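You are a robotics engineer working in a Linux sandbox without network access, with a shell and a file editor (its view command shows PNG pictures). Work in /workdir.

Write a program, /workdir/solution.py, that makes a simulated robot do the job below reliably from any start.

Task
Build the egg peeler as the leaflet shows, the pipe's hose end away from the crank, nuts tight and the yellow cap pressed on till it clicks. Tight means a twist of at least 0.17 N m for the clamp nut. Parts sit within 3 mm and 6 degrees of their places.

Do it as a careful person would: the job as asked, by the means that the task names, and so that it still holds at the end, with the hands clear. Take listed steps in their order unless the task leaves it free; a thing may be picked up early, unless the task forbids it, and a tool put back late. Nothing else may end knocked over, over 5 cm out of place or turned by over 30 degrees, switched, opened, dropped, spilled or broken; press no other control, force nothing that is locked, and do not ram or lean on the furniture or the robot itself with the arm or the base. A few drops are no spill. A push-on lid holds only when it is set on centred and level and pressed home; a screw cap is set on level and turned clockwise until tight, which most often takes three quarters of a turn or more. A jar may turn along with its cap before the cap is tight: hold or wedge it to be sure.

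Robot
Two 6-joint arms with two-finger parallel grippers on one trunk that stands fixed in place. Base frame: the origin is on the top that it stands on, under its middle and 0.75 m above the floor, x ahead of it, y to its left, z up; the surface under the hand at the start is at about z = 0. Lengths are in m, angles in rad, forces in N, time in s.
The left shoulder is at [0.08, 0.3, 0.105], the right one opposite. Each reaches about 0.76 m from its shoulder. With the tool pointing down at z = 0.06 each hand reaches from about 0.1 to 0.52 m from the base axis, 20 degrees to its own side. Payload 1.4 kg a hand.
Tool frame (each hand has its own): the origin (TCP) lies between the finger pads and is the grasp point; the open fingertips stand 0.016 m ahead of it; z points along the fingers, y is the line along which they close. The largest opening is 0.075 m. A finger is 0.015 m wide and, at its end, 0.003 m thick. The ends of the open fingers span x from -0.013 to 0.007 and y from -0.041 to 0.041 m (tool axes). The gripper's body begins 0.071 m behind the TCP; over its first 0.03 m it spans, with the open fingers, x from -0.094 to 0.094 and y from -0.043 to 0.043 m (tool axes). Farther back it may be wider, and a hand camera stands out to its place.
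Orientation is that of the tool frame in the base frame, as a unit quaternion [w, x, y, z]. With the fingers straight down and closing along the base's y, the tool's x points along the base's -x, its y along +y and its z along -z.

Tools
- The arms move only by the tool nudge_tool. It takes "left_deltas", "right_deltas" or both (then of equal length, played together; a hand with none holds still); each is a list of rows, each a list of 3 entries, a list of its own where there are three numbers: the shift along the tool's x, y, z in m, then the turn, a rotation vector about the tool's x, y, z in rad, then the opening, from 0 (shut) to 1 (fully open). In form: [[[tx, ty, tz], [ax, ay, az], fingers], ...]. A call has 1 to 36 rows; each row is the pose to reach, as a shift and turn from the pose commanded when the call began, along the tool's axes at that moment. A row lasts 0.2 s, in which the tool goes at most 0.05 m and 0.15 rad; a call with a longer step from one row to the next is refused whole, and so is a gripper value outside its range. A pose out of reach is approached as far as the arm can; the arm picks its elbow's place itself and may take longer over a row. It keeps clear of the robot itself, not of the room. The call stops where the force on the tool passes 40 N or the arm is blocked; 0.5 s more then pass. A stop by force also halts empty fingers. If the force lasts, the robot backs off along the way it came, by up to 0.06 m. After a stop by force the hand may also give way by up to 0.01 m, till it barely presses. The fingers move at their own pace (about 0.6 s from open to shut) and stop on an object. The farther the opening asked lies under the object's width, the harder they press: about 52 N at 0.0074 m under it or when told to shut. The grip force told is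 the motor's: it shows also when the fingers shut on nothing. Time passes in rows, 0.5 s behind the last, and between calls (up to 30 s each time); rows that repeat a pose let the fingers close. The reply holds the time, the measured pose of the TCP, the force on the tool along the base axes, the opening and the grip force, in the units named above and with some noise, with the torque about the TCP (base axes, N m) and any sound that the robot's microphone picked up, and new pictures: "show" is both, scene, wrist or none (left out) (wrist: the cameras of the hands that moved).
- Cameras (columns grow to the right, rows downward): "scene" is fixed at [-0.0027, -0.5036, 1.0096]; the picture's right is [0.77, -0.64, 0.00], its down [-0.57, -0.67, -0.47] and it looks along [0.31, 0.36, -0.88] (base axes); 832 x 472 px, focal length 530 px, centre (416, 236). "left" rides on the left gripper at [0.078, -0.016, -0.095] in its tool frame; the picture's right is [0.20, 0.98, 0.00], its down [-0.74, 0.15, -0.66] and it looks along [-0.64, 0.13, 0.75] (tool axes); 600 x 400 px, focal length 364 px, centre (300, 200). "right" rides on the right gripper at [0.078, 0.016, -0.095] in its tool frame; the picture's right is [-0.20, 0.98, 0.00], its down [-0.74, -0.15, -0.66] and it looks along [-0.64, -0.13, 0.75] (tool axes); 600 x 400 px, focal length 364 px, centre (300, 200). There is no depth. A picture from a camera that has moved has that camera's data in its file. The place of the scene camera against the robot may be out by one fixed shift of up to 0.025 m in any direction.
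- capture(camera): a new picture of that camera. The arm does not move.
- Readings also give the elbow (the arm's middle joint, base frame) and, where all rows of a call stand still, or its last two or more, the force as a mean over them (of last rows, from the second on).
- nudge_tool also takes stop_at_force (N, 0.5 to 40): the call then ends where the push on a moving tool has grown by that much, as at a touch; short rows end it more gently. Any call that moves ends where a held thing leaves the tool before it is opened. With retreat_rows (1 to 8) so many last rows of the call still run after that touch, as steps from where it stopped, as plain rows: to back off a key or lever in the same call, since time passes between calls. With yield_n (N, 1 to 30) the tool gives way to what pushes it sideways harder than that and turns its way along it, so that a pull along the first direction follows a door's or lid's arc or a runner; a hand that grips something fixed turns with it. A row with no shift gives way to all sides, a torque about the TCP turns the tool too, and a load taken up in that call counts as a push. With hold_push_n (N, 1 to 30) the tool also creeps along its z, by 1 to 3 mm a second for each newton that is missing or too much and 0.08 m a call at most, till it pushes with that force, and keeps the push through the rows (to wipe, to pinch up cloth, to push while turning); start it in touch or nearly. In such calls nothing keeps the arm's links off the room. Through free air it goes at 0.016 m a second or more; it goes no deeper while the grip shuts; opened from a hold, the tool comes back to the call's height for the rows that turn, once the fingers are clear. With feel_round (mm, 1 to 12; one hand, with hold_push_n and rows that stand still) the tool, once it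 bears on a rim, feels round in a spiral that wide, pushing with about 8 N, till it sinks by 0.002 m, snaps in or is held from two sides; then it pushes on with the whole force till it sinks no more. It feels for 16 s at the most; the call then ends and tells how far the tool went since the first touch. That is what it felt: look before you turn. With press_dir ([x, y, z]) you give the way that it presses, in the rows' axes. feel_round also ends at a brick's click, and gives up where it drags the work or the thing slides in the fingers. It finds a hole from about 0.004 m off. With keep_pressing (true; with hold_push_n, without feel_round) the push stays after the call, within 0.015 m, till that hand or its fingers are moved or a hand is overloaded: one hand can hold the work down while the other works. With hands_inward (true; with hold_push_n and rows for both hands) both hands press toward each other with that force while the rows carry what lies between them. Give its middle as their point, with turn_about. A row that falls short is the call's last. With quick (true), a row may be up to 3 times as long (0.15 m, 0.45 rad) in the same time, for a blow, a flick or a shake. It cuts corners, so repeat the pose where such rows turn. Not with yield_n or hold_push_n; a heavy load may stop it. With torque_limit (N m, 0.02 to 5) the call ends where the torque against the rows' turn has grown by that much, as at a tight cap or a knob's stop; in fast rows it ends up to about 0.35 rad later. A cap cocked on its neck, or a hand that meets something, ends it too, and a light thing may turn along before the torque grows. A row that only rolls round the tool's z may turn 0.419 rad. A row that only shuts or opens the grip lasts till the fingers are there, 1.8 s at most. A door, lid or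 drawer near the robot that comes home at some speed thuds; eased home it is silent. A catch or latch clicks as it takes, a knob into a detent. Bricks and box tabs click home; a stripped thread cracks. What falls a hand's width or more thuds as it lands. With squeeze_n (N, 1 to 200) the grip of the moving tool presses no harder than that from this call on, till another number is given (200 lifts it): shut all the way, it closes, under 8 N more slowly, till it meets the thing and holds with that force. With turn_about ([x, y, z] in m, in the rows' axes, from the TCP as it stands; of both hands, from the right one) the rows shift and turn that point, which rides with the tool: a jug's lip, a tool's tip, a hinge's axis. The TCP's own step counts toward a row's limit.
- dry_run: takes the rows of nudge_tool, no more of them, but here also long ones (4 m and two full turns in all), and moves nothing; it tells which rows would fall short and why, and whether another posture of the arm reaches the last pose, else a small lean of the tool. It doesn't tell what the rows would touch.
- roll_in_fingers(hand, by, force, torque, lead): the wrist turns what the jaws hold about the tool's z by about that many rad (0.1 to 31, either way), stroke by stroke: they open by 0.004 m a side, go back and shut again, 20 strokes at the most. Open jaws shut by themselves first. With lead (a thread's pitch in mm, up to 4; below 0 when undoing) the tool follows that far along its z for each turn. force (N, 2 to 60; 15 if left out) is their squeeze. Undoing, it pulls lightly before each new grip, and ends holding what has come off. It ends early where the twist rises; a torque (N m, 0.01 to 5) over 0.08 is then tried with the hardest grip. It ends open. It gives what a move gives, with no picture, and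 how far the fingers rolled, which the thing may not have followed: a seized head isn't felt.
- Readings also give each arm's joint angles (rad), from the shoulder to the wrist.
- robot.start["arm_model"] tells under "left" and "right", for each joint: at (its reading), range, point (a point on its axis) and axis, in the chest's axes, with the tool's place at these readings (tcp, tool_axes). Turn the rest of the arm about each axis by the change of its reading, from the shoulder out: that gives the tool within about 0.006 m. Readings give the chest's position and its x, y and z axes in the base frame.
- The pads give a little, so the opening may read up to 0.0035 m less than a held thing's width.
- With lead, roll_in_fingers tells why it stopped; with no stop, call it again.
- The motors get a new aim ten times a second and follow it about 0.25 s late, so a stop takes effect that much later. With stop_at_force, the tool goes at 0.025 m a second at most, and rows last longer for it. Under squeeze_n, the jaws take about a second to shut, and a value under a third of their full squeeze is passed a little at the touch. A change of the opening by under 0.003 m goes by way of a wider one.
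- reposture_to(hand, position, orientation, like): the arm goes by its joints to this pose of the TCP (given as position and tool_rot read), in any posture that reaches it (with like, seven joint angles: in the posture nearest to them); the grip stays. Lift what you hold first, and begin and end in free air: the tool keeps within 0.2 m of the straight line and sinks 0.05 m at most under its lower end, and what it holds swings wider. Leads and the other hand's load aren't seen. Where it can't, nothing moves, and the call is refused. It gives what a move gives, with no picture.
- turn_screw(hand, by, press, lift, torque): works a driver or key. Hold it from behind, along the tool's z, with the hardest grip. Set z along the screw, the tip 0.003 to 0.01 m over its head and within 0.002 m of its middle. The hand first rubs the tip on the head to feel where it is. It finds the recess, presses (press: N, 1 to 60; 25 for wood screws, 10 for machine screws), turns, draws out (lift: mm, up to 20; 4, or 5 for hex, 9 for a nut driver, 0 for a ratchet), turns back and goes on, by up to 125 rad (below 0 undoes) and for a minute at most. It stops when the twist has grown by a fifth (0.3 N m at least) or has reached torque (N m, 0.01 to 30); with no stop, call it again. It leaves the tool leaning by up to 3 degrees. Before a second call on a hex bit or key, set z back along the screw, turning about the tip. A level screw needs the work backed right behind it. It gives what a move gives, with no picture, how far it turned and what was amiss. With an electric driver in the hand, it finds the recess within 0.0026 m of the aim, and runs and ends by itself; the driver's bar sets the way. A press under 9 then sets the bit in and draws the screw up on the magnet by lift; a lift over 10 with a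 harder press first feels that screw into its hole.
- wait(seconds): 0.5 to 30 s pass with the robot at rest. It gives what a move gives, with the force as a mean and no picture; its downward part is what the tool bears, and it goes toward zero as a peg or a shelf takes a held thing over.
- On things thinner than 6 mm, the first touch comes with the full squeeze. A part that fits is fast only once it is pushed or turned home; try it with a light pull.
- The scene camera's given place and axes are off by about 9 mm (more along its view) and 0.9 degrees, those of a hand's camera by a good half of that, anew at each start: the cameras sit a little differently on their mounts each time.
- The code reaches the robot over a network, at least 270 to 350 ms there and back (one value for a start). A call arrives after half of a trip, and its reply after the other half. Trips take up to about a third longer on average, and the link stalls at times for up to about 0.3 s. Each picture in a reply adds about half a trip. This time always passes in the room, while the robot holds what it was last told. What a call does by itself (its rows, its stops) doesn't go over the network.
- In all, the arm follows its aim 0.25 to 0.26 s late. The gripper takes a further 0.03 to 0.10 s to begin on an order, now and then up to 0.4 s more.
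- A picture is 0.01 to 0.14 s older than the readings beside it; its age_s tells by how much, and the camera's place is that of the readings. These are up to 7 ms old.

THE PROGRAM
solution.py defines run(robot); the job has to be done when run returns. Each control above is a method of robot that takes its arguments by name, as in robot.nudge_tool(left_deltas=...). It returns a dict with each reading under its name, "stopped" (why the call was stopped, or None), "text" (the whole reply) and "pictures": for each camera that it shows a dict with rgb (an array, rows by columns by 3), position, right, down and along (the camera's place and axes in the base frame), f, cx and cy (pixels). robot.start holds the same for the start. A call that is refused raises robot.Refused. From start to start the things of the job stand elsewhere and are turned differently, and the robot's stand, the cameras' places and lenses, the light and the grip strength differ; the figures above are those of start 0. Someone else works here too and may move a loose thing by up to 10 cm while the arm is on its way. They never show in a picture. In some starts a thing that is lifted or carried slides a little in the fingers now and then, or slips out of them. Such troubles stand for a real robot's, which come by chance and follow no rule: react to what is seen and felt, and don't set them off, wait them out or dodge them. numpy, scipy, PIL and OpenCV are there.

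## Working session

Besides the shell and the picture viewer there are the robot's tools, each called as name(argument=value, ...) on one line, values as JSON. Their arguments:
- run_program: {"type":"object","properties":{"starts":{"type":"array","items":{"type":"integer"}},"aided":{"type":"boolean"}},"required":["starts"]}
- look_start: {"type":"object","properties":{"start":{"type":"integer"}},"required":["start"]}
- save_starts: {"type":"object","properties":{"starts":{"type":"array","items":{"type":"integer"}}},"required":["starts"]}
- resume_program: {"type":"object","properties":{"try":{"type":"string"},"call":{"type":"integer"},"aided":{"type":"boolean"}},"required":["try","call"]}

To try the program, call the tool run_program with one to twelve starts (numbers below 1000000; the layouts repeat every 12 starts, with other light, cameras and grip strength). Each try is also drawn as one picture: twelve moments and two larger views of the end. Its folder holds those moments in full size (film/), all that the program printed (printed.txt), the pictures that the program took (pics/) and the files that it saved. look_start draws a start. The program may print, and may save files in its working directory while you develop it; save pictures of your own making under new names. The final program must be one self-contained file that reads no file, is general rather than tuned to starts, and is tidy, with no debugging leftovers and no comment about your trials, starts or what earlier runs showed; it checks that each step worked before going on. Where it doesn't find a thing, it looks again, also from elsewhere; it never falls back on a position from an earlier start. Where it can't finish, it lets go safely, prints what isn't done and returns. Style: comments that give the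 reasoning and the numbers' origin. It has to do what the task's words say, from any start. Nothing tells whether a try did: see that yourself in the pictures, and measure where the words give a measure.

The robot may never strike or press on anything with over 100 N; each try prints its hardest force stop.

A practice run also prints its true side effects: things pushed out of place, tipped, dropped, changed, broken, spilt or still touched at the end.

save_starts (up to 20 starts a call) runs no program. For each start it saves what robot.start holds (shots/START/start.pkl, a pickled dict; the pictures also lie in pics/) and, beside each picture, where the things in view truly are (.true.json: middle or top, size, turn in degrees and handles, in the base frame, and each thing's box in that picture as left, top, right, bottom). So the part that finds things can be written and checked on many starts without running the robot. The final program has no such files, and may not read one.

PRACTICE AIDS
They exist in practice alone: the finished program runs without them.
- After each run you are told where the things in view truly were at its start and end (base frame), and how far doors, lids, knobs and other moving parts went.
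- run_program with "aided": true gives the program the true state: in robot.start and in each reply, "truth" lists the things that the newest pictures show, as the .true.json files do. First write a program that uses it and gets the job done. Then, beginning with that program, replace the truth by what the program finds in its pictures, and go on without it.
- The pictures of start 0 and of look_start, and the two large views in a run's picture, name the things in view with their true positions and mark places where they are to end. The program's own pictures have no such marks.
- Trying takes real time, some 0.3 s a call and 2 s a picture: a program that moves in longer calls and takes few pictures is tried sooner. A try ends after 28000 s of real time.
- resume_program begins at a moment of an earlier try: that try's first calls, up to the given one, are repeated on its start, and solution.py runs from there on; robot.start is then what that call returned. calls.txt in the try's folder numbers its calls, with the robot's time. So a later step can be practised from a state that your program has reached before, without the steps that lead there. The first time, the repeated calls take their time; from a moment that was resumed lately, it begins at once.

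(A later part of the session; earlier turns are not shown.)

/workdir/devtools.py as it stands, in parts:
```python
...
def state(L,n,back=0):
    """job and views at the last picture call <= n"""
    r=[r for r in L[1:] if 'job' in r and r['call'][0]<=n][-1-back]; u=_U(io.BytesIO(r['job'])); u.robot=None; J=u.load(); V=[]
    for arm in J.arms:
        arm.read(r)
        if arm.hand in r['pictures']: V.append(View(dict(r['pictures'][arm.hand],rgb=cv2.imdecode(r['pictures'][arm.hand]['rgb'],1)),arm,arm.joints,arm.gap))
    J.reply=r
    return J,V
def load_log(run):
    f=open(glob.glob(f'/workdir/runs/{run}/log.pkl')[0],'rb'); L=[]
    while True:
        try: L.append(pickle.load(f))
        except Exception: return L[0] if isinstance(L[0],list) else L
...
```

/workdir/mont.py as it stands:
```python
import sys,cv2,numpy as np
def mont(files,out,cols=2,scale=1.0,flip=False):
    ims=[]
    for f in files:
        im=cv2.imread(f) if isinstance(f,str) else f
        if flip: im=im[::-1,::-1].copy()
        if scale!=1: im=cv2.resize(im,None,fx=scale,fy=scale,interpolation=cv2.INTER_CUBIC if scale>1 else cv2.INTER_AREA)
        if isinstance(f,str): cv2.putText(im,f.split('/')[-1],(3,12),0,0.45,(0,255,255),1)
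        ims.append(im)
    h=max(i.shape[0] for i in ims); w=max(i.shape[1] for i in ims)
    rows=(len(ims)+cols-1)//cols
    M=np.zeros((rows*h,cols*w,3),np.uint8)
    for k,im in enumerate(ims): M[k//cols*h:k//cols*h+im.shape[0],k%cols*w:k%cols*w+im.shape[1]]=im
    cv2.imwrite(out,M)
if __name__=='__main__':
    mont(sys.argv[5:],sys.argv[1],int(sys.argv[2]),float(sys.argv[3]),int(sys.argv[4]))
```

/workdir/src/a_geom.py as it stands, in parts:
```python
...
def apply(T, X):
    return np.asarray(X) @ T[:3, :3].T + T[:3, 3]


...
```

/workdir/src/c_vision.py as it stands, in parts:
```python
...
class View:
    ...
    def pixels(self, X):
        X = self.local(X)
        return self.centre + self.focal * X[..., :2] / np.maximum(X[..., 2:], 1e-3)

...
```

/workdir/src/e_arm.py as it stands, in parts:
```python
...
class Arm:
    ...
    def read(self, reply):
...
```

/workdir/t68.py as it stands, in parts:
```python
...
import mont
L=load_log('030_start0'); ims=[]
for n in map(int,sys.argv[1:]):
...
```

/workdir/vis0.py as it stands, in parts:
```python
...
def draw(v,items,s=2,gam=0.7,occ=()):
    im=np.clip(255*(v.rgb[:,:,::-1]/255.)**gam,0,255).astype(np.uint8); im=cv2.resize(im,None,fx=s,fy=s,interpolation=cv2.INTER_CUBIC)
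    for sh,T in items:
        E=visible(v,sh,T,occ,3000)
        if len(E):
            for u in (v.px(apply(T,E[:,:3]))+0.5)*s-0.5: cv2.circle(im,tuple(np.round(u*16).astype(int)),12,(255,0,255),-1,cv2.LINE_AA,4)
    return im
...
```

```bash
cd /workdir && cat src/c_vision.py
```

```text
# ---------------------------------------------------------------- the gripper as the camera sees it

# Corners of one finger's outline in the tool frame (mm), with y counted from its pad.
FINGER_OUTLINE = np.array([(-52.7, 2.27, -37.45), (-7.04, -0.39, 13.75), (4.67, 0.19, 16.38),
                           (5.92, 2.58, 16.25), (6.21, 7.4, -11.79), (6.36, 22.69, -48.73)])
FINGER_TIP = [(-7, 0, 14), (5, 0, 16.3), (-7, 2.6, 14), (6, 2.6, 16.3),
              (-30, 0, -12), (6.2, 0, -12), (-30, 4, -12), (6.2, 7.4, -12)]
FINGER_ROOT = FINGER_TIP[4:] + [(-82, 0, -70), (6.4, 0, -70), (-82, 8, -70), (6.4, 32, -70)]
FINGER = {side: Shape([hull(np.array(corners) * [1, side, 1]) for corners in (FINGER_TIP, FINGER_ROOT)])
          for side in BOTH}


def fingers_at(tool, gap):
    return [(FINGER[side], tool @ shift(y=side * gap / 2)) for side in BOTH]


class FingerOutline:
    """The edges of the open fingers that stand out against any background."""

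    def __init__(self, gap):
        corners = [(FINGER_OUTLINE * [1, side, 1]) * MM + [0, side * gap / 2, 0] for side in BOTH]
        self.edges = np.vstack([line_points(a, b) for row in corners for a, b in zip(row, row[1:])])

    def outline(self, eye):
        return self.edges

    def hides(self, X, eye):
        return np.zeros(len(X), bool)


# ---------------------------------------------------------------- pictures

# Colours as (hue, spread of hue, least saturation). Hue and saturation are the angle and the
# length of (log red/green, log blue/green), which do not depend on the brightness.
HUES = {"green": (-140, 28, 0.18), "yellow": (-80, 15, 0.42), "orange": (-46, 14, 0.68),
        "copper": (-44, 18, 0.55), "blue": (128, 28, 0.25), "red": (-6, 22, 0.35),
        "teal": (174, 22, 0.16), "wood": (-52, 16, 0.3)}


def ramp(x, low, high):
    return np.clip((x - low) / (high - low), 0, 1)


def gradients(image):
    """Gradients of brightness and of two colour differences, relative to the local brightness."""
    image = cv2.GaussianBlur(image, (0, 0), 0.7)
    grey = image.mean(axis=2)
    layers = np.dstack([grey, image[..., 0] - image[..., 1], image[..., 2] - image[..., 1]])
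    level = 32 * (cv2.GaussianBlur(grey, (0, 0), 6) + 30)[..., None]  # 32: the Scharr kernel's gain
    return cv2.Scharr(layers, -1, 1, 0) / level, cv2.Scharr(layers, -1, 0, 1) / level


def edge_maps(gx, gy, spread):
    """For eight directions, how clearly (0 to 1) an edge facing that way lies near each pixel."""
    xx, xy, yy = (gx ** 2).sum(2), (gx * gy).sum(2), (gy ** 2).sum(2)
    maps = []
    for angle in np.arange(8) * np.pi / 8:
        c, s = np.float32([np.cos(angle), np.sin(angle)])
        along = np.maximum(xx * c * c + 2 * xy * c * s + yy * s * s, 0)
        power = along * (along / (xx + yy + 1e-9)) ** 6
        near = cv2.dilate(power / (power + 0.035 ** 2), np.ones((spread, spread), np.uint8))
        maps.append(cv2.GaussianBlur(near, (0, 0), spread / 3))
    return np.array(maps)


def direction_bin(normal):
    return np.round(np.arctan2(normal[..., 1], normal[..., 0]) * 8 / np.pi).astype(int) % 8


class View:
    """A picture of a hand camera, with the joint angles and the opening that it was taken at."""

    def __init__(self, picture, arm, joints, gap):
        self.arm, self.joints, self.gap = arm, joints, gap
        self.focal = picture["f"]
        self.centre = np.array([picture["cx"], picture["cy"]]) - 0.5
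        image = picture["rgb"].astype(np.float32)
        self.height, self.width = image.shape[:2]
        # The table fills much of every picture and is grey: it gives the white balance.
        sample = image[::4, ::4].reshape(-1, 3) + 1
        grey = sample.mean(axis=1)
        plain = (np.ptp(sample, axis=1) < 0.25 * grey) & (grey > 50)
        if plain.sum() > 200:
            image /= np.median(sample[plain] / grey[plain, None], axis=0)
        self.image = image
        self.gx, self.gy = gradients(image)
        self.refresh()

    def refresh(self):
        """Take the camera's place from the arm's present calibration."""
        self.tool = self.arm.true_tool(self.joints)
        self.pose = self.tool @ self.arm.mount
        self.eye = self.pose[:3, 3]
        self.fingers = fingers_at(self.tool, self.gap)

    def local(self, X):
        return (X - self.eye) @ self.pose[:3, :3]

    def pixels(self, X):
        X = self.local(X)
        return self.centre + self.focal * X[..., :2] / np.maximum(X[..., 2:], 1e-3)

    def frames(self, X):
        """Whether points fall into the picture; its lowest tenth shows the gripper's body."""
        u, v = np.moveaxis(self.pixels(X), -1, 0)
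        return (u > 3) & (u < self.width - 4) & (v > 3) & (v < 0.9 * self.height)

    def shows(self, X, hiders=()):
        clear = self.frames(X)
        for shape, T in [*self.fingers, *hiders]:
            if clear.any():
                back = inv(T)
                clear[clear] = ~shape.hides(apply(back, X[clear]), apply(back, self.eye), 0.7 * MM)
        return clear

    def edges_of(self, shape, T, hiders=(), most=1200):
        """The shape's edge points that are in sight, and their share of those facing the camera."""
        eye = apply(inv(T), self.eye)
        edges = shape.outline(eye)
        framed = self.frames(apply(T, edges[:, :3]))
        edges = thinned(edges[framed], most)
        edges = edges[~shape.hides(edges[:, :3], eye)]
        clear = self.shows(apply(T, edges[:, :3]), hiders)
        return edges[clear], framed.mean() * clear.sum() / max(len(edges), 1)

    def normals(self, X, tangents):
        """In the picture: unit normals of edges, and how little each edge is foreshortened."""
        X, tangents = self.local(X), tangents @ self.pose[:3, :3]
        along = tangents[:, :2] - X[:, :2] / X[:, 2:] * tangents[:, 2:]
        length = np.linalg.norm(along, axis=1) + 1e-9
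        return np.c_[-along[:, 1], along[:, 0]] / length[:, None], np.minimum(length, 1)

    def crossings(self, uv, normal, reach):
        """Edges met along each normal: their offsets in pixels and their clearness, 0 to 1."""
        steps = np.arange(-reach, reach + 0.01, 0.5)
        us, vs = (np.float32(uv[:, [k]] + normal[:, [k]] * steps) for k in (0, 1))
        gx, gy = (cv2.remap(g, us, vs, cv2.INTER_LINEAR) for g in (self.gx, self.gy))
        along = ((gx * normal[:, 0, None, None] + gy * normal[:, 1, None, None]) ** 2).sum(2)
        g = np.sqrt(along) * (along / ((gx ** 2 + gy ** 2).sum(2) + 1e-9)) ** 2
        before, g, after = g[:, :-2], g[:, 1:-1], g[:, 2:]
        peak = (g > before) & (g >= after)
        vertex = (before - after) / np.minimum(before - 2 * g + after, -1e-9)
        return steps[1:-1] + 0.25 * np.where(peak, vertex, 0), peak * g ** 2 / (g ** 2 + 0.03 ** 2)

    def colour_at(self, X, colour):
        uv = np.round(self.pixels(X)).astype(int)
        return likeness(self.image[uv[:, 1], uv[:, 0]], colour)


def likeness(rgb, colour):
    """How well, from 0 to 1, pixels agree with a named colour."""
    a, b = (np.log((rgb[..., k] + 8) / (rgb[..., 1] + 8)) for k in (0, 2))
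    saturation, grey = np.hypot(a, b), rgb.mean(axis=-1)
    if colour == "pale":
        return ramp(saturation, 0.36, 0.24) * ramp(grey, 45, 95)
    if colour == "dark":
        return ramp(saturation, 0.3, 0.18) * ramp(grey, 150, 100)
    hue, spread, least = HUES[colour]
    off = np.abs(wrap(np.arctan2(b, a) - hue * DEG)) / DEG
    return ramp(off, 1.4 * spread, spread) * ramp(saturation, 0.8 * least, least)


# ---------------------------------------------------------------- fitting a model to a picture

Match = namedtuple("Match", "pose score share certainty")


def leeway(level_mm, up_mm, tilt_deg, yaw_deg):
    """A prior on a pose, as the inverse of its variances."""
    return np.diag(1 / np.r_[np.array([level_mm, level_mm, up_mm]) * MM,
                             np.array([tilt_deg, tilt_deg, yaw_deg]) * DEG] ** 2)


def fit(view, shape, T, prior, blurs=(4, 2.5, 1.5, 0.8), hiders=(), expected=None):
    """Move a model until its edges lie on the picture's. Each edge point is drawn to the edges
    within about `blur` pixels; narrowing that step by step sheds the wrong ones."""
    expected = T if expected is None else expected
    for blur in blurs:
        edges, share = view.edges_of(shape, T, hiders)
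        if len(edges) < 10:
            return Match(T, 0.0, 0.0, np.zeros((6, 6)))
        X = apply(T, edges[:, :3])
        start = view.pixels(X)
        normal, length = view.normals(X, edges[:, 3:] @ T[:3, :3].T)
        offsets, clearness = view.crossings(start, normal, np.ceil(2.5 * blur + 1))
        for _ in range(4):
            X = apply(T, edges[:, :3])
            moved = ((view.pixels(X) - start) * normal).sum(1)
            pull = clearness * np.exp(-0.5 * ((offsets - moved[:, None]) / blur) ** 2)
            total = pull.sum(1) + 1e-9
            error = (pull * offsets).sum(1) / total - moved
            weight = total / (total + 0.15) * length * pull.max(1) / (2 * blur) ** 2
            local = view.local(X)
            slope = np.c_[normal, -(normal * local[:, :2]).sum(1) / local[:, 2]]
            slope = slope * view.focal / local[:, 2:] @ view.pose[:3, :3].T
            J = np.c_[slope, np.cross(X - T[:3, 3], slope)]
            certainty = (J * weight[:, None]).T @ J
            T = nudged(T, np.linalg.solve(certainty + prior,
                                          J.T @ (weight * error) + prior @ gap_between(expected, T)))
    return Match(T, (pull.max(1) * length).sum() / length.sum(), share, certainty)


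def slid(view, shape, T, reach, hiders=()):
    """T, shifted across the line of sight by up to `reach` to where most of its edges find one."""
    edges, _ = view.edges_of(shape, T, hiders, 400)
    if len(edges) < 10:
        return T
    X = apply(T, edges[:, :3])
    uv, depth = view.pixels(X), view.local(X)[:, 2].mean()
    normal, length = view.normals(X, edges[:, 3:] @ T[:3, :3].T)
    n = int(np.ceil(reach * view.focal / depth))
    low = np.maximum(uv.min(0).astype(int) - n - 4, 0)
    window = np.s_[low[1]:int(uv[:, 1].max()) + n + 5, low[0]:int(uv[:, 0].max()) + n + 5]
    maps = np.pad(edge_maps(view.gx[window], view.gy[window], 3), ((0, 0), (n, n), (n, n)),
                  constant_values=0.2)
    total = np.zeros((2 * n + 1, 2 * n + 1))
    for (u, v), k, weight in zip(np.round(uv - low).astype(int), direction_bin(normal), length):
        total += weight * maps[k, v:v + 2 * n + 1, u:u + 2 * n + 1]
    row, column = np.unravel_index(total.argmax(), total.shape)
    return shift(*view.pose[:3, :2] @ np.array([column - n, row - n]) * depth / view.focal) @ T


def measure_mount(view):
    """Where the camera sits on the gripper, from the outline of the open fingers."""
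    outline = FingerOutline(view.gap)
    X = apply(view.tool, outline.edges[:, :3])
    inside = view.frames(X)
    X = X[inside]
    normal, _ = view.normals(X, outline.edges[inside, 3:] @ view.tool[:3, :3].T)
    maps = edge_maps(view.gx, view.gy, 3)
    shifts = np.array(list(itertools.product(np.arange(-18, 18.1, 1.5), repeat=3))) * MM
    uv = np.round(view.pixels(X[::2] + shifts[:, None])).astype(int)
    uv = np.clip(uv, 0, [view.width - 1, view.height - 1])
    best = shifts[maps[direction_bin(normal[::2]), uv[..., 1], uv[..., 0]].mean(1).argmax()]
    view.fingers = []
    match = fit(view, outline, shift(*best) @ view.tool, leeway(5, 5, 0.3, 0.3), (3, 2, 1, 0.8))
    return inv(match.pose) @ view.pose, match.score


# ---------------------------------------------------------------- searching a picture

AREA_LOW, AREA_HIGH = np.array([-0.08, -0.8]), np.array([0.8, 0.8])  # all that the arms can reach
SEARCH_HEIGHT = 0.012
TILE = 32


class Overhead:
    """A picture redrawn as from straight above. There a thing keeps its size and, within one
    tile, its look wherever it lies, so a template can be slid over it cheaply."""

    def __init__(self, view, hiders=()):
        self.view = view
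        self.low = np.maximum(view.eye[:2] - 0.52, AREA_LOW)
        high = np.minimum(view.eye[:2] + 0.52, AREA_HIGH)
        xs, ys = (self.low[k] + MM * np.arange((high[k] - self.low[k]) // (4 * MM) * 4) for k in (0, 1))
        X = np.stack([*np.meshgrid(xs, ys), np.full((len(ys), len(xs)), SEARCH_HEIGHT)], -1)
        uv = np.float32(view.pixels(X))
        image = cv2.remap(view.image, uv[..., 0], uv[..., 1], cv2.INTER_LINEAR,
                          borderMode=cv2.BORDER_REPLICATE)
        coarse = X[::4, ::4]
        clear = view.shows(coarse.reshape(-1, 3), hiders).reshape(coarse.shape[:2])
        self.clear = cv2.erode(np.uint8(clear), np.ones((3, 3), np.uint8)).repeat(2, 0).repeat(2, 1) > 0
        self.image = image[::2, ::2].copy()
        self.edges = edge_maps(*gradients(image), 3)[:, ::2, ::2].copy()
        self.found = {}

    def layers(self, colour, step):
        """Eight edge maps and one of the colour, in cells of `step` times 2 mm. What is out of
        sight counts a little, as it speaks neither for nor against."""
        maps = np.concatenate([self.edges, likeness(self.image, colour)[None]])
        if step > 1:
            maps = np.array([cv2.dilate(m, np.ones((2 * step - 1,) * 2, np.uint8)) for m in maps])
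        maps = np.where(self.clear, maps, 0.28)[:, ::step, ::step]
        return np.uint8(255 * maps)

    def search(self, kind, rest):
        """Rough poses of things of this kind that lie in its rest of that number, as (score, pose)."""
        if (kind, rest) not in self.found:
            found = self._search(kind, kind.rests[rest])
            self.found[kind, rest] = sorted(found, key=lambda entry: -entry[0])[:3 + 3 * kind.count]
        return self.found[kind, rest]

    def _search(self, kind, rest):
        step = 2 if kind.radius > 0.14 else 1
        cell = 2 * MM * step
        layers = self.layers(kind.colour, step)
        margin = int(1.6 * kind.radius / cell) + 2 * TILE
        windows = sliding_window_view(np.pad(layers, ((0, 0), (margin, margin), (margin, margin)),
                                             constant_values=70), (TILE, TILE), axis=(1, 2))
        # Only tiles are tried around which there is some of the thing's colour next to edges.
        hint = np.float32((layers[8] > 128) & (layers[:8].max(0) > 150))
        hint = cv2.boxFilter(hint, -1, (TILE + int(0.7 * kind.radius / cell),) * 2, normalize=False)
        found = []
        for row, column in itertools.product(*(range(0, n - TILE // 2, TILE) for n in hint.shape)):
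            middle = np.r_[self.low + cell * (np.array([column, row]) + TILE // 2), 0]
            if hint[row + TILE // 2, column + TILE // 2] < 0.8 * kind.radius / cell:
                continue
            poses = shift(*middle) @ headings_of(kind, rest, cell)
            scores = np.array([self._slide(kind, T, windows, cell, margin) for T in poses])
            for _ in range(min(kind.count, 3)):
                k, v, u = np.unravel_index(scores.argmax(), scores.shape)
                place = shift(cell * (u - TILE // 2), cell * (v - TILE // 2))
                found.append((scores[k, v, u], place @ poses[k]))
                scores[:, max(v - 7, 0):v + 8, max(u - 7, 0):u + 8] = 0
        return found

    def _slide(self, kind, T, windows, cell, margin):
        eye = self.view.eye
        edges = facing_edges(kind, apply(inv(T), eye))
        X = apply(T, np.vstack([edges[:, :3], edges[:, :3] + MM * edges[:, 3:], kind.shape.body]))
        xy = eye[:2] + (X[:, :2] - eye[:2]) * (SEARCH_HEIGHT - eye[2]) / (X[:, 2:] - eye[2])
        n = len(edges)
        along = xy[n:2 * n] - xy[:n]
        cells = np.round((xy - self.low) / cell).astype(int) + margin - TILE // 2
        cells = np.clip(cells, 0, np.array(windows.shape[2:0:-1]) - 1)
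        outline = windows[direction_bin(along[:, ::-1] * [-1, 1]), cells[:n, 1], cells[:n, 0]]
        colour = windows[8, cells[2 * n:, 1], cells[2 * n:, 0]]
        return (outline.sum(0, np.uint16) / (255 * n)
                * (0.4 + 0.6 * colour.sum(0, np.uint16) / (255 * len(colour))))


def headings_of(kind, rest, cell):
    """A way of lying, turned in steps that move the thing's ends by under two cells."""
    if kind.spin is not None and abs(rest[2, :3] @ kind.spin) > 0.99:
        return rest[None]
    if kind.facing:
        return turns(2, np.arange(-30, 31, 3) * DEG) @ rest
    span = np.pi if any(rest[2, :3] @ twin[:3, :3] @ rest[2, :3] > 0.99 for twin in kind.twins[1:]) \
        else 2 * np.pi
    n = int(np.ceil(span * kind.radius / (2.6 * cell)))
    return turns(2, np.arange(n) * span / n) @ rest


FACING_EDGES = {}


def facing_edges(kind, eye):
    """Up to 80 edge points seen from about that direction; kept, as many directions recur."""
    direction = np.round(unit(eye) * 5)
    key = (kind.name, *direction)
    if key not in FACING_EDGES:
        eye = 0.4 * unit(direction)
        edges = kind.shape.outline(eye)
        edges = thinned(edges, 500)
        edges = edges[~kind.shape.hides(edges[:, :3], eye) & (np.abs(edges[:, 3:] @ unit(eye)) < 0.85)]
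        FACING_EDGES[key] = thinned(edges, 80)
    return FACING_EDGES[key]
```

```bash
cd /workdir && cat src/f_scene.py src/g_reach.py
```

```text
# ---------------------------------------------------------------- what lies where

def laid_flat(T):
    return shift(*T[:2, 3]) @ turn(EZ, heading(T[:, 0]))


class Thing:
    """Something on the table. A part that has been fitted has a `seat`: its pose on the frame."""

    def __init__(self, kind, T, belief=0.0):
        self.kind, self.shape, self.pose, self.belief = kind, kind.shape, T, belief
        self.seat = None
        self.held = False

    @property
    def place(self):
        return self.pose[:3, 3]

    def overlaps(self, other):
        if np.linalg.norm(self.place - other.place) > self.kind.radius + other.kind.radius:
            return False
        return any(np.mean(a.shape.depth(apply(inv(a.pose) @ b.pose, b.shape.body)) > -2.5 * MM) > 0.45
                   for a, b in ((self, other), (other, self)))


# The robot's own fixed parts: the camera mast and the column of each arm.
MAST = Shape([post(0, 0, 56, (0, 60)), post(0, 0, 36, (60, 900))])
ARM_FOOT = Shape([post(0, 0, 42, (0, 70))])
ROBOT_PARTS = [(MAST, np.eye(4))] + [(ARM_FOOT, shift(*BASE[hand])) for hand in HANDS]


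class Relief:
    """The height of the table and all that stands on it, in cells of 1 mm. What is clear of it
    can be reached from straight above."""

    LOW, SIZE = np.array([-0.3, -0.9]), (1200, 1800)

    def __init__(self, bodies):
        self.height = np.zeros(self.SIZE, np.float32)
        for shape, T in bodies:
            for solid in shape.solids:
                self._add(solid, T)
        self._widened = {0: self.height}

    def _add(self, solid, T):
        corners = (apply(T, solid.corners)[:, :2] - self.LOW) / MM
        low = np.clip(np.ceil(corners.min(0)).astype(int), 0, self.SIZE)
        high = np.clip(np.floor(corners.max(0)).astype(int) + 1, 0, self.SIZE)
        x, y = (np.float32(self.LOW[k] + MM * np.arange(low[k], high[k])) for k in (0, 1))
        top = np.full((len(x), len(y)), 9, np.float32)
        bottom = -top
        for nx, ny, nz, d in np.float32(solid.planes @ inv(T)):
            level = -(nx * x[:, None] + (ny * y + d)) / (nz if abs(nz) > 1e-5 else np.float32(1e-5))
            if nz >= -1e-5:
                np.minimum(top, level, out=top)
            else:
                np.maximum(bottom, level, out=bottom)
        window = self.height[low[0]:high[0], low[1]:high[1]]
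        np.maximum(window, np.where(top >= bottom, top, 0), out=window)

    def under(self, X, widen=0):
        """The greatest height within `widen` mm of each point."""
        if widen not in self._widened:
            self._widened[widen] = cv2.dilate(self.height, np.ones((2 * widen + 1,) * 2, np.uint8))
        i, j = (np.clip((X[..., k] - self.LOW[k]) / MM + 0.5, 0, self.SIZE[k] - 1).astype(np.int32)
                for k in (0, 1))
        return self._widened[widen][i, j]

    def clearance(self, X, widen=0):
        return (X[..., 2] - self.under(X, widen)).min(-1)


class Scene:
    """All that has been found, and the means to find the rest in pictures."""

    def __init__(self):
        self.things = []
        self.mirages = []  # things once believed in, that a closer look did not bear out

    def of(self, kind):
        return [thing for thing in self.things if thing.kind is kind]

    @property
    def frame(self):
        return self.of(FRAME)[0]

    def missing(self, kinds):
        return [kind for kind in kinds if len(self.of(kind)) < kind.count]

    @property
    def fitted(self):
        return [thing for thing in self.things if thing.seat is not None]

    def loose(self, kind):
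        return [thing for thing in self.of(kind) if thing.seat is None]

    def assembly(self):
        return Group([(FRAME.shape, np.eye(4))] + [(thing.shape, thing.seat) for thing in self.fitted])

    def move_frame(self, T):
        self.frame.pose = T
        for thing in self.fitted:
            thing.pose = T @ thing.seat

    def bodies(self, without=()):
        return (ROBOT_PARTS + [(WALL, leaflet.pose) for leaflet in self.of(LEAFLET)]
                + [(thing.shape, thing.pose) for thing in self.things if thing not in without and not thing.held])

    def hiders(self, view, T, radius, without=()):
        """The bodies that may stand between the camera and something at T."""
        sight = T[:3, 3] - view.eye
        kept = []
        for shape, where in self.bodies(without):
            to = apply(where, shape.corners.mean(0)) - view.eye
            off = to - sight * np.clip(to @ sight / (sight @ sight), 0, 1)
            if np.linalg.norm(off) < radius + shape.radius and shape is not WALL:
                kept.append((shape, where))
        return kept

    def ground(self, xy):
        """The height of the table, or of the tray or the frame's plate that lies there."""
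        for kind, top in ((TRAY, 8 * MM), (FRAME, PLATE_TOP * MM)):
            for thing in self.of(kind):
                if kind.shape.depth(apply(inv(thing.pose), [[*xy, thing.place[2] + top - MM]]))[0] > 0:
                    return top
        return 0.0

    def at_rest(self, kind, T):
        """How a part comes to rest that is let go on the ground at T, flat or leaning a little."""
        rest = kind.rest_like(T)
        up = rest[2, :3] if kind.spin is None or abs(rest[2, :3] @ kind.spin) > 0.9 else T[2, :3]
        up = up * np.sign(up @ T[2, :3])
        return pose(swing(T[:3, :3] @ up, EZ) @ T[:3, :3], (*T[:2, 3], self.ground(T[:2, 3]) + rest[2, 3]))

    def first_fit(self, view, kind, T):
        """Bring a rough find down to its ground and fit it; parts also lean on edges and pegs."""
        if kind in PARTS:
            sight = T[:3, 3] - view.eye
            T = shift(*sight * self.ground(T[:2, 3]) / sight[2]) @ T
            hiders = self.hiders(view, T, kind.radius, self.of(TRAY))
            return rate(view, kind, T, hiders, (3, 2, 1.3, 0.8), leeway(8, 3, 12, 10))
        return rate(view, kind, T, ROBOT_PARTS, (8, 5, 3, 1.5, 0.8), leeway(25, 1, 0.3, 8))

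    def weigh(self, kind, T, views):
        """A thing at about T as all views together show it, with how well they bear it out."""
        total, information, pull = 0, leeway(20, 5, 15, 15), np.zeros(6)
        weight = 0.35 if kind.radius < 0.03 else 0.1  # a small shape fits by chance more easily
        body = apply(T, kind.shape.body)
        worths = [view.shows(body).mean() ** 2 * min(1, (0.4 / np.linalg.norm(T[:3, 3] - view.eye)) ** 3)
                  for view in views]
        for k in np.argsort(worths)[::-1][:min(5, np.count_nonzero(worths))]:
            view = views[k]
            hiders = self.hiders(view, T, kind.radius, self.of(TRAY)) if kind in PARTS else ROBOT_PARTS
            match = rate(view, kind, T, hiders, (4, 2.2, 1.2, 0.8), leeway(4, 3, 5, 4))
            worth = match.share ** 2 * min(1, (0.4 / np.linalg.norm(T[:3, 3] - view.eye)) ** 3)
            total, weight = total + worth * match.score, weight + worth
            if match.score > 0.4:
                known = np.linalg.inv(np.linalg.inv(match.certainty + leeway(40, 40, 60, 60))
                                      + np.linalg.inv(leeway(1.5, 1.5, 0.5, 0.5)))
                information, pull = information + known, pull + known @ gap_between(match.pose, T)
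        T = nudged(T, np.linalg.solve(information, pull))
        return Thing(kind, T if kind in PARTS else laid_flat(T), total / weight)

    def candidates(self, kind, rest, views, overheads):
        rough = sorted(((score, T, overhead.view) for overhead in overheads
                        for score, T in overhead.search(kind, rest) if score > 0.28), key=lambda entry: -entry[0])
        tried, found = [], []
        for _, T, view in rough[:10 + 8 * kind.count]:
            if any(kind.apart(T, other) < 9 * MM for other in tried):
                continue
            match = self.first_fit(view, kind, T)
            if match.score > 0.33 and self.has_room(Thing(kind, match.pose)):
                found.append(self.weigh(kind, match.pose, views))
                tried += [T, found[-1].pose] * bool(match.score > 0.6)
        if kind is LEAFLET and found:  # its long edges fit as well when it is taken too far to one side
            T = max(found, key=lambda thing: thing.belief).pose
            found += [self.weigh(kind, T @ shift(y=y), views) for y in np.arange(-0.3, 0.31, 0.02)]
        return found

    def cradled(self, kind, views):
        places = [tray.pose @ shift(*np.array(place) * MM) @ turn(EZ, side * np.pi / 2)
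                  for tray in self.of(TRAY) for place in CRADLED.get(kind, ()) for side in BOTH]
        return [self.weigh(kind, T, views) for T in places]

    def admit(self, found, least):
        for thing in sorted(found, key=lambda thing: -thing.belief):
            doubt = 0.13 * sum(other.kind is thing.kind and thing.overlaps(other) for other in self.mirages)
            if thing.belief > least + doubt and self.missing([thing.kind]) and self.has_room(thing):
                if thing.kind is TRAY:
                    thing.shape = FITTED_TRAYS["left" if thing.place[1] > 0 else "right"]
                self.things.append(thing)

    def find(self, kinds, views, overheads, least):
        """Add what is missing of these kinds and is borne out at least that well. Large things
        come first, so that none of their features is taken for a small thing, and the usual way
        of lying before the others."""
        doubtful = []
        for kind in sorted(self.missing(kinds), key=lambda kind: -kind.radius):
            found = self.cradled(kind, views)
            self.admit(found, max(least, CERTAIN))
            for rest in range(len(kind.rests)):
                if self.missing([kind]):
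                    found += self.candidates(kind, rest, views, overheads)
                    self.admit(found, max(least, CERTAIN))
            doubtful += found
        self.admit(doubtful, least)

    def has_room(self, thing):
        if thing.kind in PARTS and any(np.mean(TRAY_RIM.depth(apply(inv(tray.pose) @ thing.pose, thing.shape.body))
                                               > -2 * MM) > 0.45 for tray in self.of(TRAY)):
            return False
        solid = [other for other in self.things if other.kind is not TRAY or thing.kind is TRAY]
        return not any(thing.overlaps(other) for other in solid if not other.held)


def rate(view, kind, T, hiders, blurs, prior):
    """Fit a model and mark it down for as much of it as has the wrong colour."""
    match = fit(view, kind.shape, T, prior, blurs, hiders)
    body = apply(match.pose, kind.shape.body)
    body = body[view.shows(body, hiders)]
    colour = view.colour_at(body, kind.colour).mean() if len(body) > 2 else 0.5
    return match._replace(score=match.score * (0.4 + 0.6 * ramp(colour, 0, 0.6)))


CERTAIN = 0.56


# ---------------------------------------------------------------- room for the gripper

FULL_GAP = 0.075
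PAD_MIDDLE = 2 * MM  # near their tips, the middle of the pads lies so far along the tool's -x


def points_along(corners, pairs, step):
    ends = np.array(corners, float)[np.array(pairs)]
    return np.vstack([np.linspace(a, b, int(np.linalg.norm(a - b) / step) + 2) for a, b in ends]) * MM


TIP_POINTS = points_along(FINGER_TIP, [(0, 1), (2, 3), (0, 4), (1, 5), (2, 6), (3, 7)], 3.5)
ROOT_POINTS = points_along(FINGER_ROOT + [(-12, 5.7, -12), (-38, 20, -70)],
                           [(0, 4), (1, 5), (2, 6), (3, 7), (8, 9)], 7)
# The body as the data sheet gives it, and the wrist behind it, both 8 mm small sideways.
BODY_POINTS = MM * np.array([*itertools.product(np.linspace(-86, 86, 10), (-35, -12, 12, 35), (-71,)),
                             *itertools.product((-88, -44, 0, 44, 92), (-38, 38), (-100, -125)),
                             *itertools.product((-84, -4), (-40, 40), (-150, -195))])


def placed(tools, points):
    tools = np.float32(tools)
    return np.float32(points) @ np.swapaxes(tools[..., :3, :3], -1, -2) + tools[..., None, :3, 3]


def clearance(relief, tools, gap, widen, load=None):
    """How high the gripper and its load are over all that stands within `widen` mm of them.
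    Where its points are sparser, the relief is widened further to close the gaps."""
    found = [relief.clearance(placed(tools, BODY_POINTS), widen + 10)]
    for side in BOTH:
        finger = tools.copy()
        finger[..., :3, 3] += tools[..., :3, 1] * side * np.asarray(gap)[..., None] / 2
        found += [relief.clearance(placed(finger, TIP_POINTS * [1, side, 1]), widen),
                  relief.clearance(placed(finger, ROOT_POINTS * [1, side, 1]), widen + 2)]
    if load is not None:
        found.append(relief.clearance(placed(tools, load), widen + 2))
    return np.min(found, axis=0)


def arm_clearance(relief, hand, q):
    """The same for the wrist's joints and the lower half of the forearm, taken as 5 cm thick all round."""
    _, elbow, pitch, wrist = np.moveaxis(skeleton(hand, q), -2, 0)
    return relief.clearance(np.stack([wrist, pitch, 0.6 * pitch + 0.4 * elbow], -2), 50) - 0.05


def from_rod(X, a, b):
    """The distances of points [..., n, 3] from the line between a and b [..., 3]."""
    X, along = X - np.asarray(a)[..., None, :], np.subtract(b, a)[..., None, :]
    share = np.clip((X * along).sum(-1) / (along ** 2).sum(-1), 0, 1)
    return np.linalg.norm(X - share[..., None] * along, axis=-1)


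# The robot keeps its hands off itself by a coarse model of its own. Balls on the left hand (place
# and radius) and rods for the foot plate, the mast and its base (ends and radius), fitted to where
# its dry runs begin to refuse poses, agree with that within 8 mm.
HAND_BALLS = MM * np.array([(x, y * side, z, radius) for side in BOTH for x, y, z, radius
                            in ((-4, 37, 0, 0), (-6, 48, -59, 7), (-65, 35, -64, 20))]
                           + [(81, -19, -111, 7), (-42, 0, -141, 19)])
FIXED_RODS = MM * np.array([(60, 229, 33, 60, 371, 33, 56), (0, 0, -50, 0, 0, 49, 60), (0, 0, 0, 0, 0, 900, 25)])


def crowding(hand, q):
    """How much nearer than is comfortable (m) the arm is to the robot's other parts and to itself."""
    shoulder, elbow, pitch, wrist = np.moveaxis(skeleton(hand, q), -2, 0)
    X = placed(tool_pose(hand, q), HAND_BALLS[:, :3] * [1, SIDE[hand], 1])
    mirrored = np.stack([X[..., 0], np.abs(X[..., 1]), X[..., 2]], -1)
    gaps = [from_rod(mirrored, rod[:3], rod[3:6]) - rod[6] for rod in FIXED_RODS] + [from_rod(X, shoulder, elbow) - 0.055]
    forearm = np.linalg.norm(np.linspace(elbow, pitch, 7)[..., :2], axis=-1).min(0)
    return np.max([(HAND_BALLS[:, 3] + 4 * MM - np.min(gaps, axis=0)).max(-1), 0.075 - forearm,
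                   0.095 - np.linalg.norm(wrist[..., :2], axis=-1)], axis=0)


# ---------------------------------------------------------------- grasps

# A pinch is a line through a part on which the pads can close: a point of it (mm), its
# direction, the part's width there, a cost for being off centre or less firm, and how much
# wider than the part the fingers come.
Pinch = namedtuple("Pinch", "centre axis width cost spare")


def pinches(axis, width, centres, cost=0.0, spare=9):
    first = np.array(centres[0])
    return [Pinch(c, axis, width, cost + 0.025 * np.linalg.norm(c - first), spare) for c in centres]


PINCHES = {
    PAN: pinches(EY, 54, [(x, 0, 5) for x in (0, -14, 14, -28, 28)]),
    BLOCK: pinches(EX, 17.9, [(0, y, z) for y in (0, -6, 6) for z in (4, -4)])
    + pinches(EX, 17.9, [(0, y, 4) for y in (-27, 27)], 1.5) + pinches(EY, 16.6, [(0, 0, 5)], 1.2, 5),
    DRIVE: pinches(EY, 24, [(x, 0, 0) for x in (8, -6, 22, -20, 36)]),
    IDLER: pinches(EY, 24, [(x, 0, 0) for x in (4, -10, 18, -24, 32)]),
    CLAMP: pinches(EX, 7.7, [(0, 0, z) for z in (0, 8, 18)])
    + pinches(EY, 22.6, [(0, 0, z) for z in (4, 16, 26)], 2) + pinches(EZ, 8.3, [(0, 24, -16)], 3)
    + pinches(EX, 17.8, [(0, 30, -13)], 2.5),
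    NUT: pinches(EY, 22.8, [(0, 0, 0)]) + pinches(EZ, 14, [(0, 0, 0)], 2),
    GUARD: pinches(EY, 3.8, [(x, 0, 10) for x in (0, -14, 14, -28, 28)])
    + pinches(EZ, 41.6, [(x, 0, 0) for x in (0, 20, 40)], 1),
    SPACER: pinches(EY, 22, [(0, 0, z) for z in (3, 0, 7)]),
    WHEEL: pinches(EY, 23.8, [(0, 0, z) for z in (5, 7, 9)]) + pinches(EZ, 8, [(-30, 0, -6)], 3),
    CAP: pinches(EY, 19.8, [(0, 0, 1)]),
    PIPE: pinches(EY, 12, [(x, 0, 0) for x in (-12, 2, -26, 16, -40)]),
}


class Grasps:
    """All ways to hold a kind of part: tool poses in its frame, as [grasp, symmetry]. The same
    grasp may be taken under one symmetry and given up under another."""

    TILTS = np.arange(0, 360, 10) * DEG

    def __init__(self, kind):
        found = []
        for pinch in PINCHES[kind]:
            for spin, side in itertools.product(self._spins(kind), BOTH):
                y = side * pinch.axis
                x = across(y)[0]
                fan = spin @ pose(np.c_[x, y, np.cross(x, y)], np.array(pinch.centre) * MM) @ turns(1, self.TILTS)
                for back, cost in ((4, 0), (8, 0.25), (11, 0.8)):  # the tips reach 16 mm less that past the pinch
                    found += [(T, pinch.width * MM, pinch.spare * MM, pinch.cost + cost)
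                              for T in fan @ shift(PAD_MIDDLE, 0, -back * MM) if self._fits(kind, T, pinch)]
        tools, self.width, self.spare, self.cost = map(np.array, zip(*found))
        angles = np.arange(0, 360, 15) * DEG
        spins = [np.eye(4)] if kind.spin is None else turns(int(kind.spin.argmax()), angles)
        self.symmetries = np.array([spin @ twin for twin in kind.twins for spin in spins])
        self.tools = self.symmetries @ tools[:, None]

    @staticmethod
    def _spins(kind):
        """The wheel's hub is round, but its handle makes each way of closing on it another grasp."""
        return turns(2, np.arange(0, 180, 15) * DEG) if kind is WHEEL else [np.eye(4)]

    @staticmethod
    def _fits(kind, T, pinch):
        """Whether the gripper misses the part; its fingers have to pass the wheel's handle widely."""
        strays = [(x, y, 0) for x in BOTH for y in (0, 3, 6)] if kind is WHEEL else [(0, 0, 0)]
        offsets = (np.array(strays)[:, None] * [2, 1, 0] + EY * (pinch.width + pinch.spare) / 2) * MM
        finger = np.vstack(np.vstack([TIP_POINTS, ROOT_POINTS])[::2] + offsets)
        points = np.vstack([finger, finger * [1, -1, 1], BODY_POINTS[:40]])
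        return kind.shape.depth(apply(T, points)).max() < -1.2 * MM


GRASPS = {kind: Grasps(kind) for kind in PARTS}


def grasp_costs(arm, T, tools, gaps, relief, rise, lenient=False):
    """What it costs this arm to have its tool at T @ tools [grasp, symmetry], opened by gaps
    [grasp]; infinite where the hand has no room, or can't also be `rise` higher. Plans pay
    dearly for using up their margins; with a part in the fingers already, even less will do."""
    least_room, least_clearance = (0.005, -2.5 * MM) if lenient else (0.025, -1 * MM)
    cost = np.full(tools.shape[:2], np.inf)
    up = T[2, :3] @ tools[..., :3, :3]
    index = np.argwhere((up[..., 2] < 0.1 * lenient - 0.55) & (np.abs(up[..., 1]) < 0.55))
    tools = T @ tools[tuple(index.T)]
    room = np.full(len(tools), np.inf)
    for raised in (shift(z=rise), np.eye(4)):
        q = arm.joints_for(raised @ tools)
        room = np.minimum(np.minimum(room, ease(q)), ease(joint_angles(arm.hand, raised @ tools)) + 0.02)
        index, tools, room, q = (a[room > least_room] for a in (index, tools, room, q))
    gap = gaps[index[:, 0]]
    free = clearance(relief, tools, gap, 0)
    index, tools, room, q, gap, free = (a[free > least_clearance] for a in (index, tools, room, q, gap, free))
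    tight = sum(clearance(relief, tools, gap, widen) < above * MM for widen, above in ((2, 2), (5, 3.5)))
    margins = 0.7 * tight + 2.5 * (free < 1.2 * MM) + 2.5 * (free < 0) + 3 * (room < 0.05)
    crowded = np.maximum(crowding(arm.hand, q) + 0.008, 0)
    cost[tuple(index.T)] = (margins + 10 * np.maximum(0.2 - room, 0) + 2 * (1 + tools[:, 2, 2])
                            + 6 * tools[:, 2, 1] ** 2 + np.where(crowded < 0.024, 250 * crowded, np.inf)
                            + 100 * np.clip(-arm_clearance(relief, arm.hand, q), 0, 0.03) + arm.reluctance(tools))
    return cost
```

```bash
cd /workdir && cat > t69.py <<'EOF'
from devtools import *
import mont
L=load_log('030_start0'); ims=[]
EX_={}
exec(open('cand.py').read(),globals())
for n in map(int,sys.argv[1:]):
    J,V=state(L,n); v=V[0]; R=J.arms[1]; T=R.tool; g=R.gap/2; s=3.2
    im=draw(v,[],s,0.5)
    for k in BOTH:
        for line in LINES:
            P=(np.array(line,float)*MM+[0,g,0])*[1,k,1]
            u=((v.pixels(apply(T,P))+0.5)*s-0.5)
            cv2.polylines(im,[np.round(u*16).astype(np.int32)],False,(0,255,255) if k>0 else (255,255,0),1,cv2.LINE_AA,4)
    c=((v.pixels(apply(T,np.array([-0.035,0,-0.035])))+0.5)*s).astype(int); im=np.pad(im,((400,400),(400,400),(0,0)))
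    im=im[c[1]+130:c[1]+670,c[0]+100:c[0]+700][::-1,::-1].copy(); cv2.putText(im,f'{n} {np.round(apply(inv(T),v.eye)*1000)} gap {g*2000:.0f}',(3,14),0,0.5,(0,255,0),1); ims.append(im)
mont.mont(ims,'v/a.png',3)
EOF
cat > cand.py <<'EOF'
LINES=[[(-7,0,14),(-30,0,-12),(-52.7,2,-37.5),(-70,2,-47),(-88,2,-51),(-88,2,-68)],
       [(-7,2.6,14),(-30,5,-12),(-52.7,11,-37.5),(-70,16,-47),(-88,20,-51),(-88,20,-68),(6,28,-66),(6.4,22.7,-48.7),(6.2,7.4,-12),(6,2.6,16)],
       [(-88,2,-51),(-88,20,-51)]]
EOF
python t69.py 22 25 28 31 34 38 41 44 47 && echo ok
```

```text
ok
```

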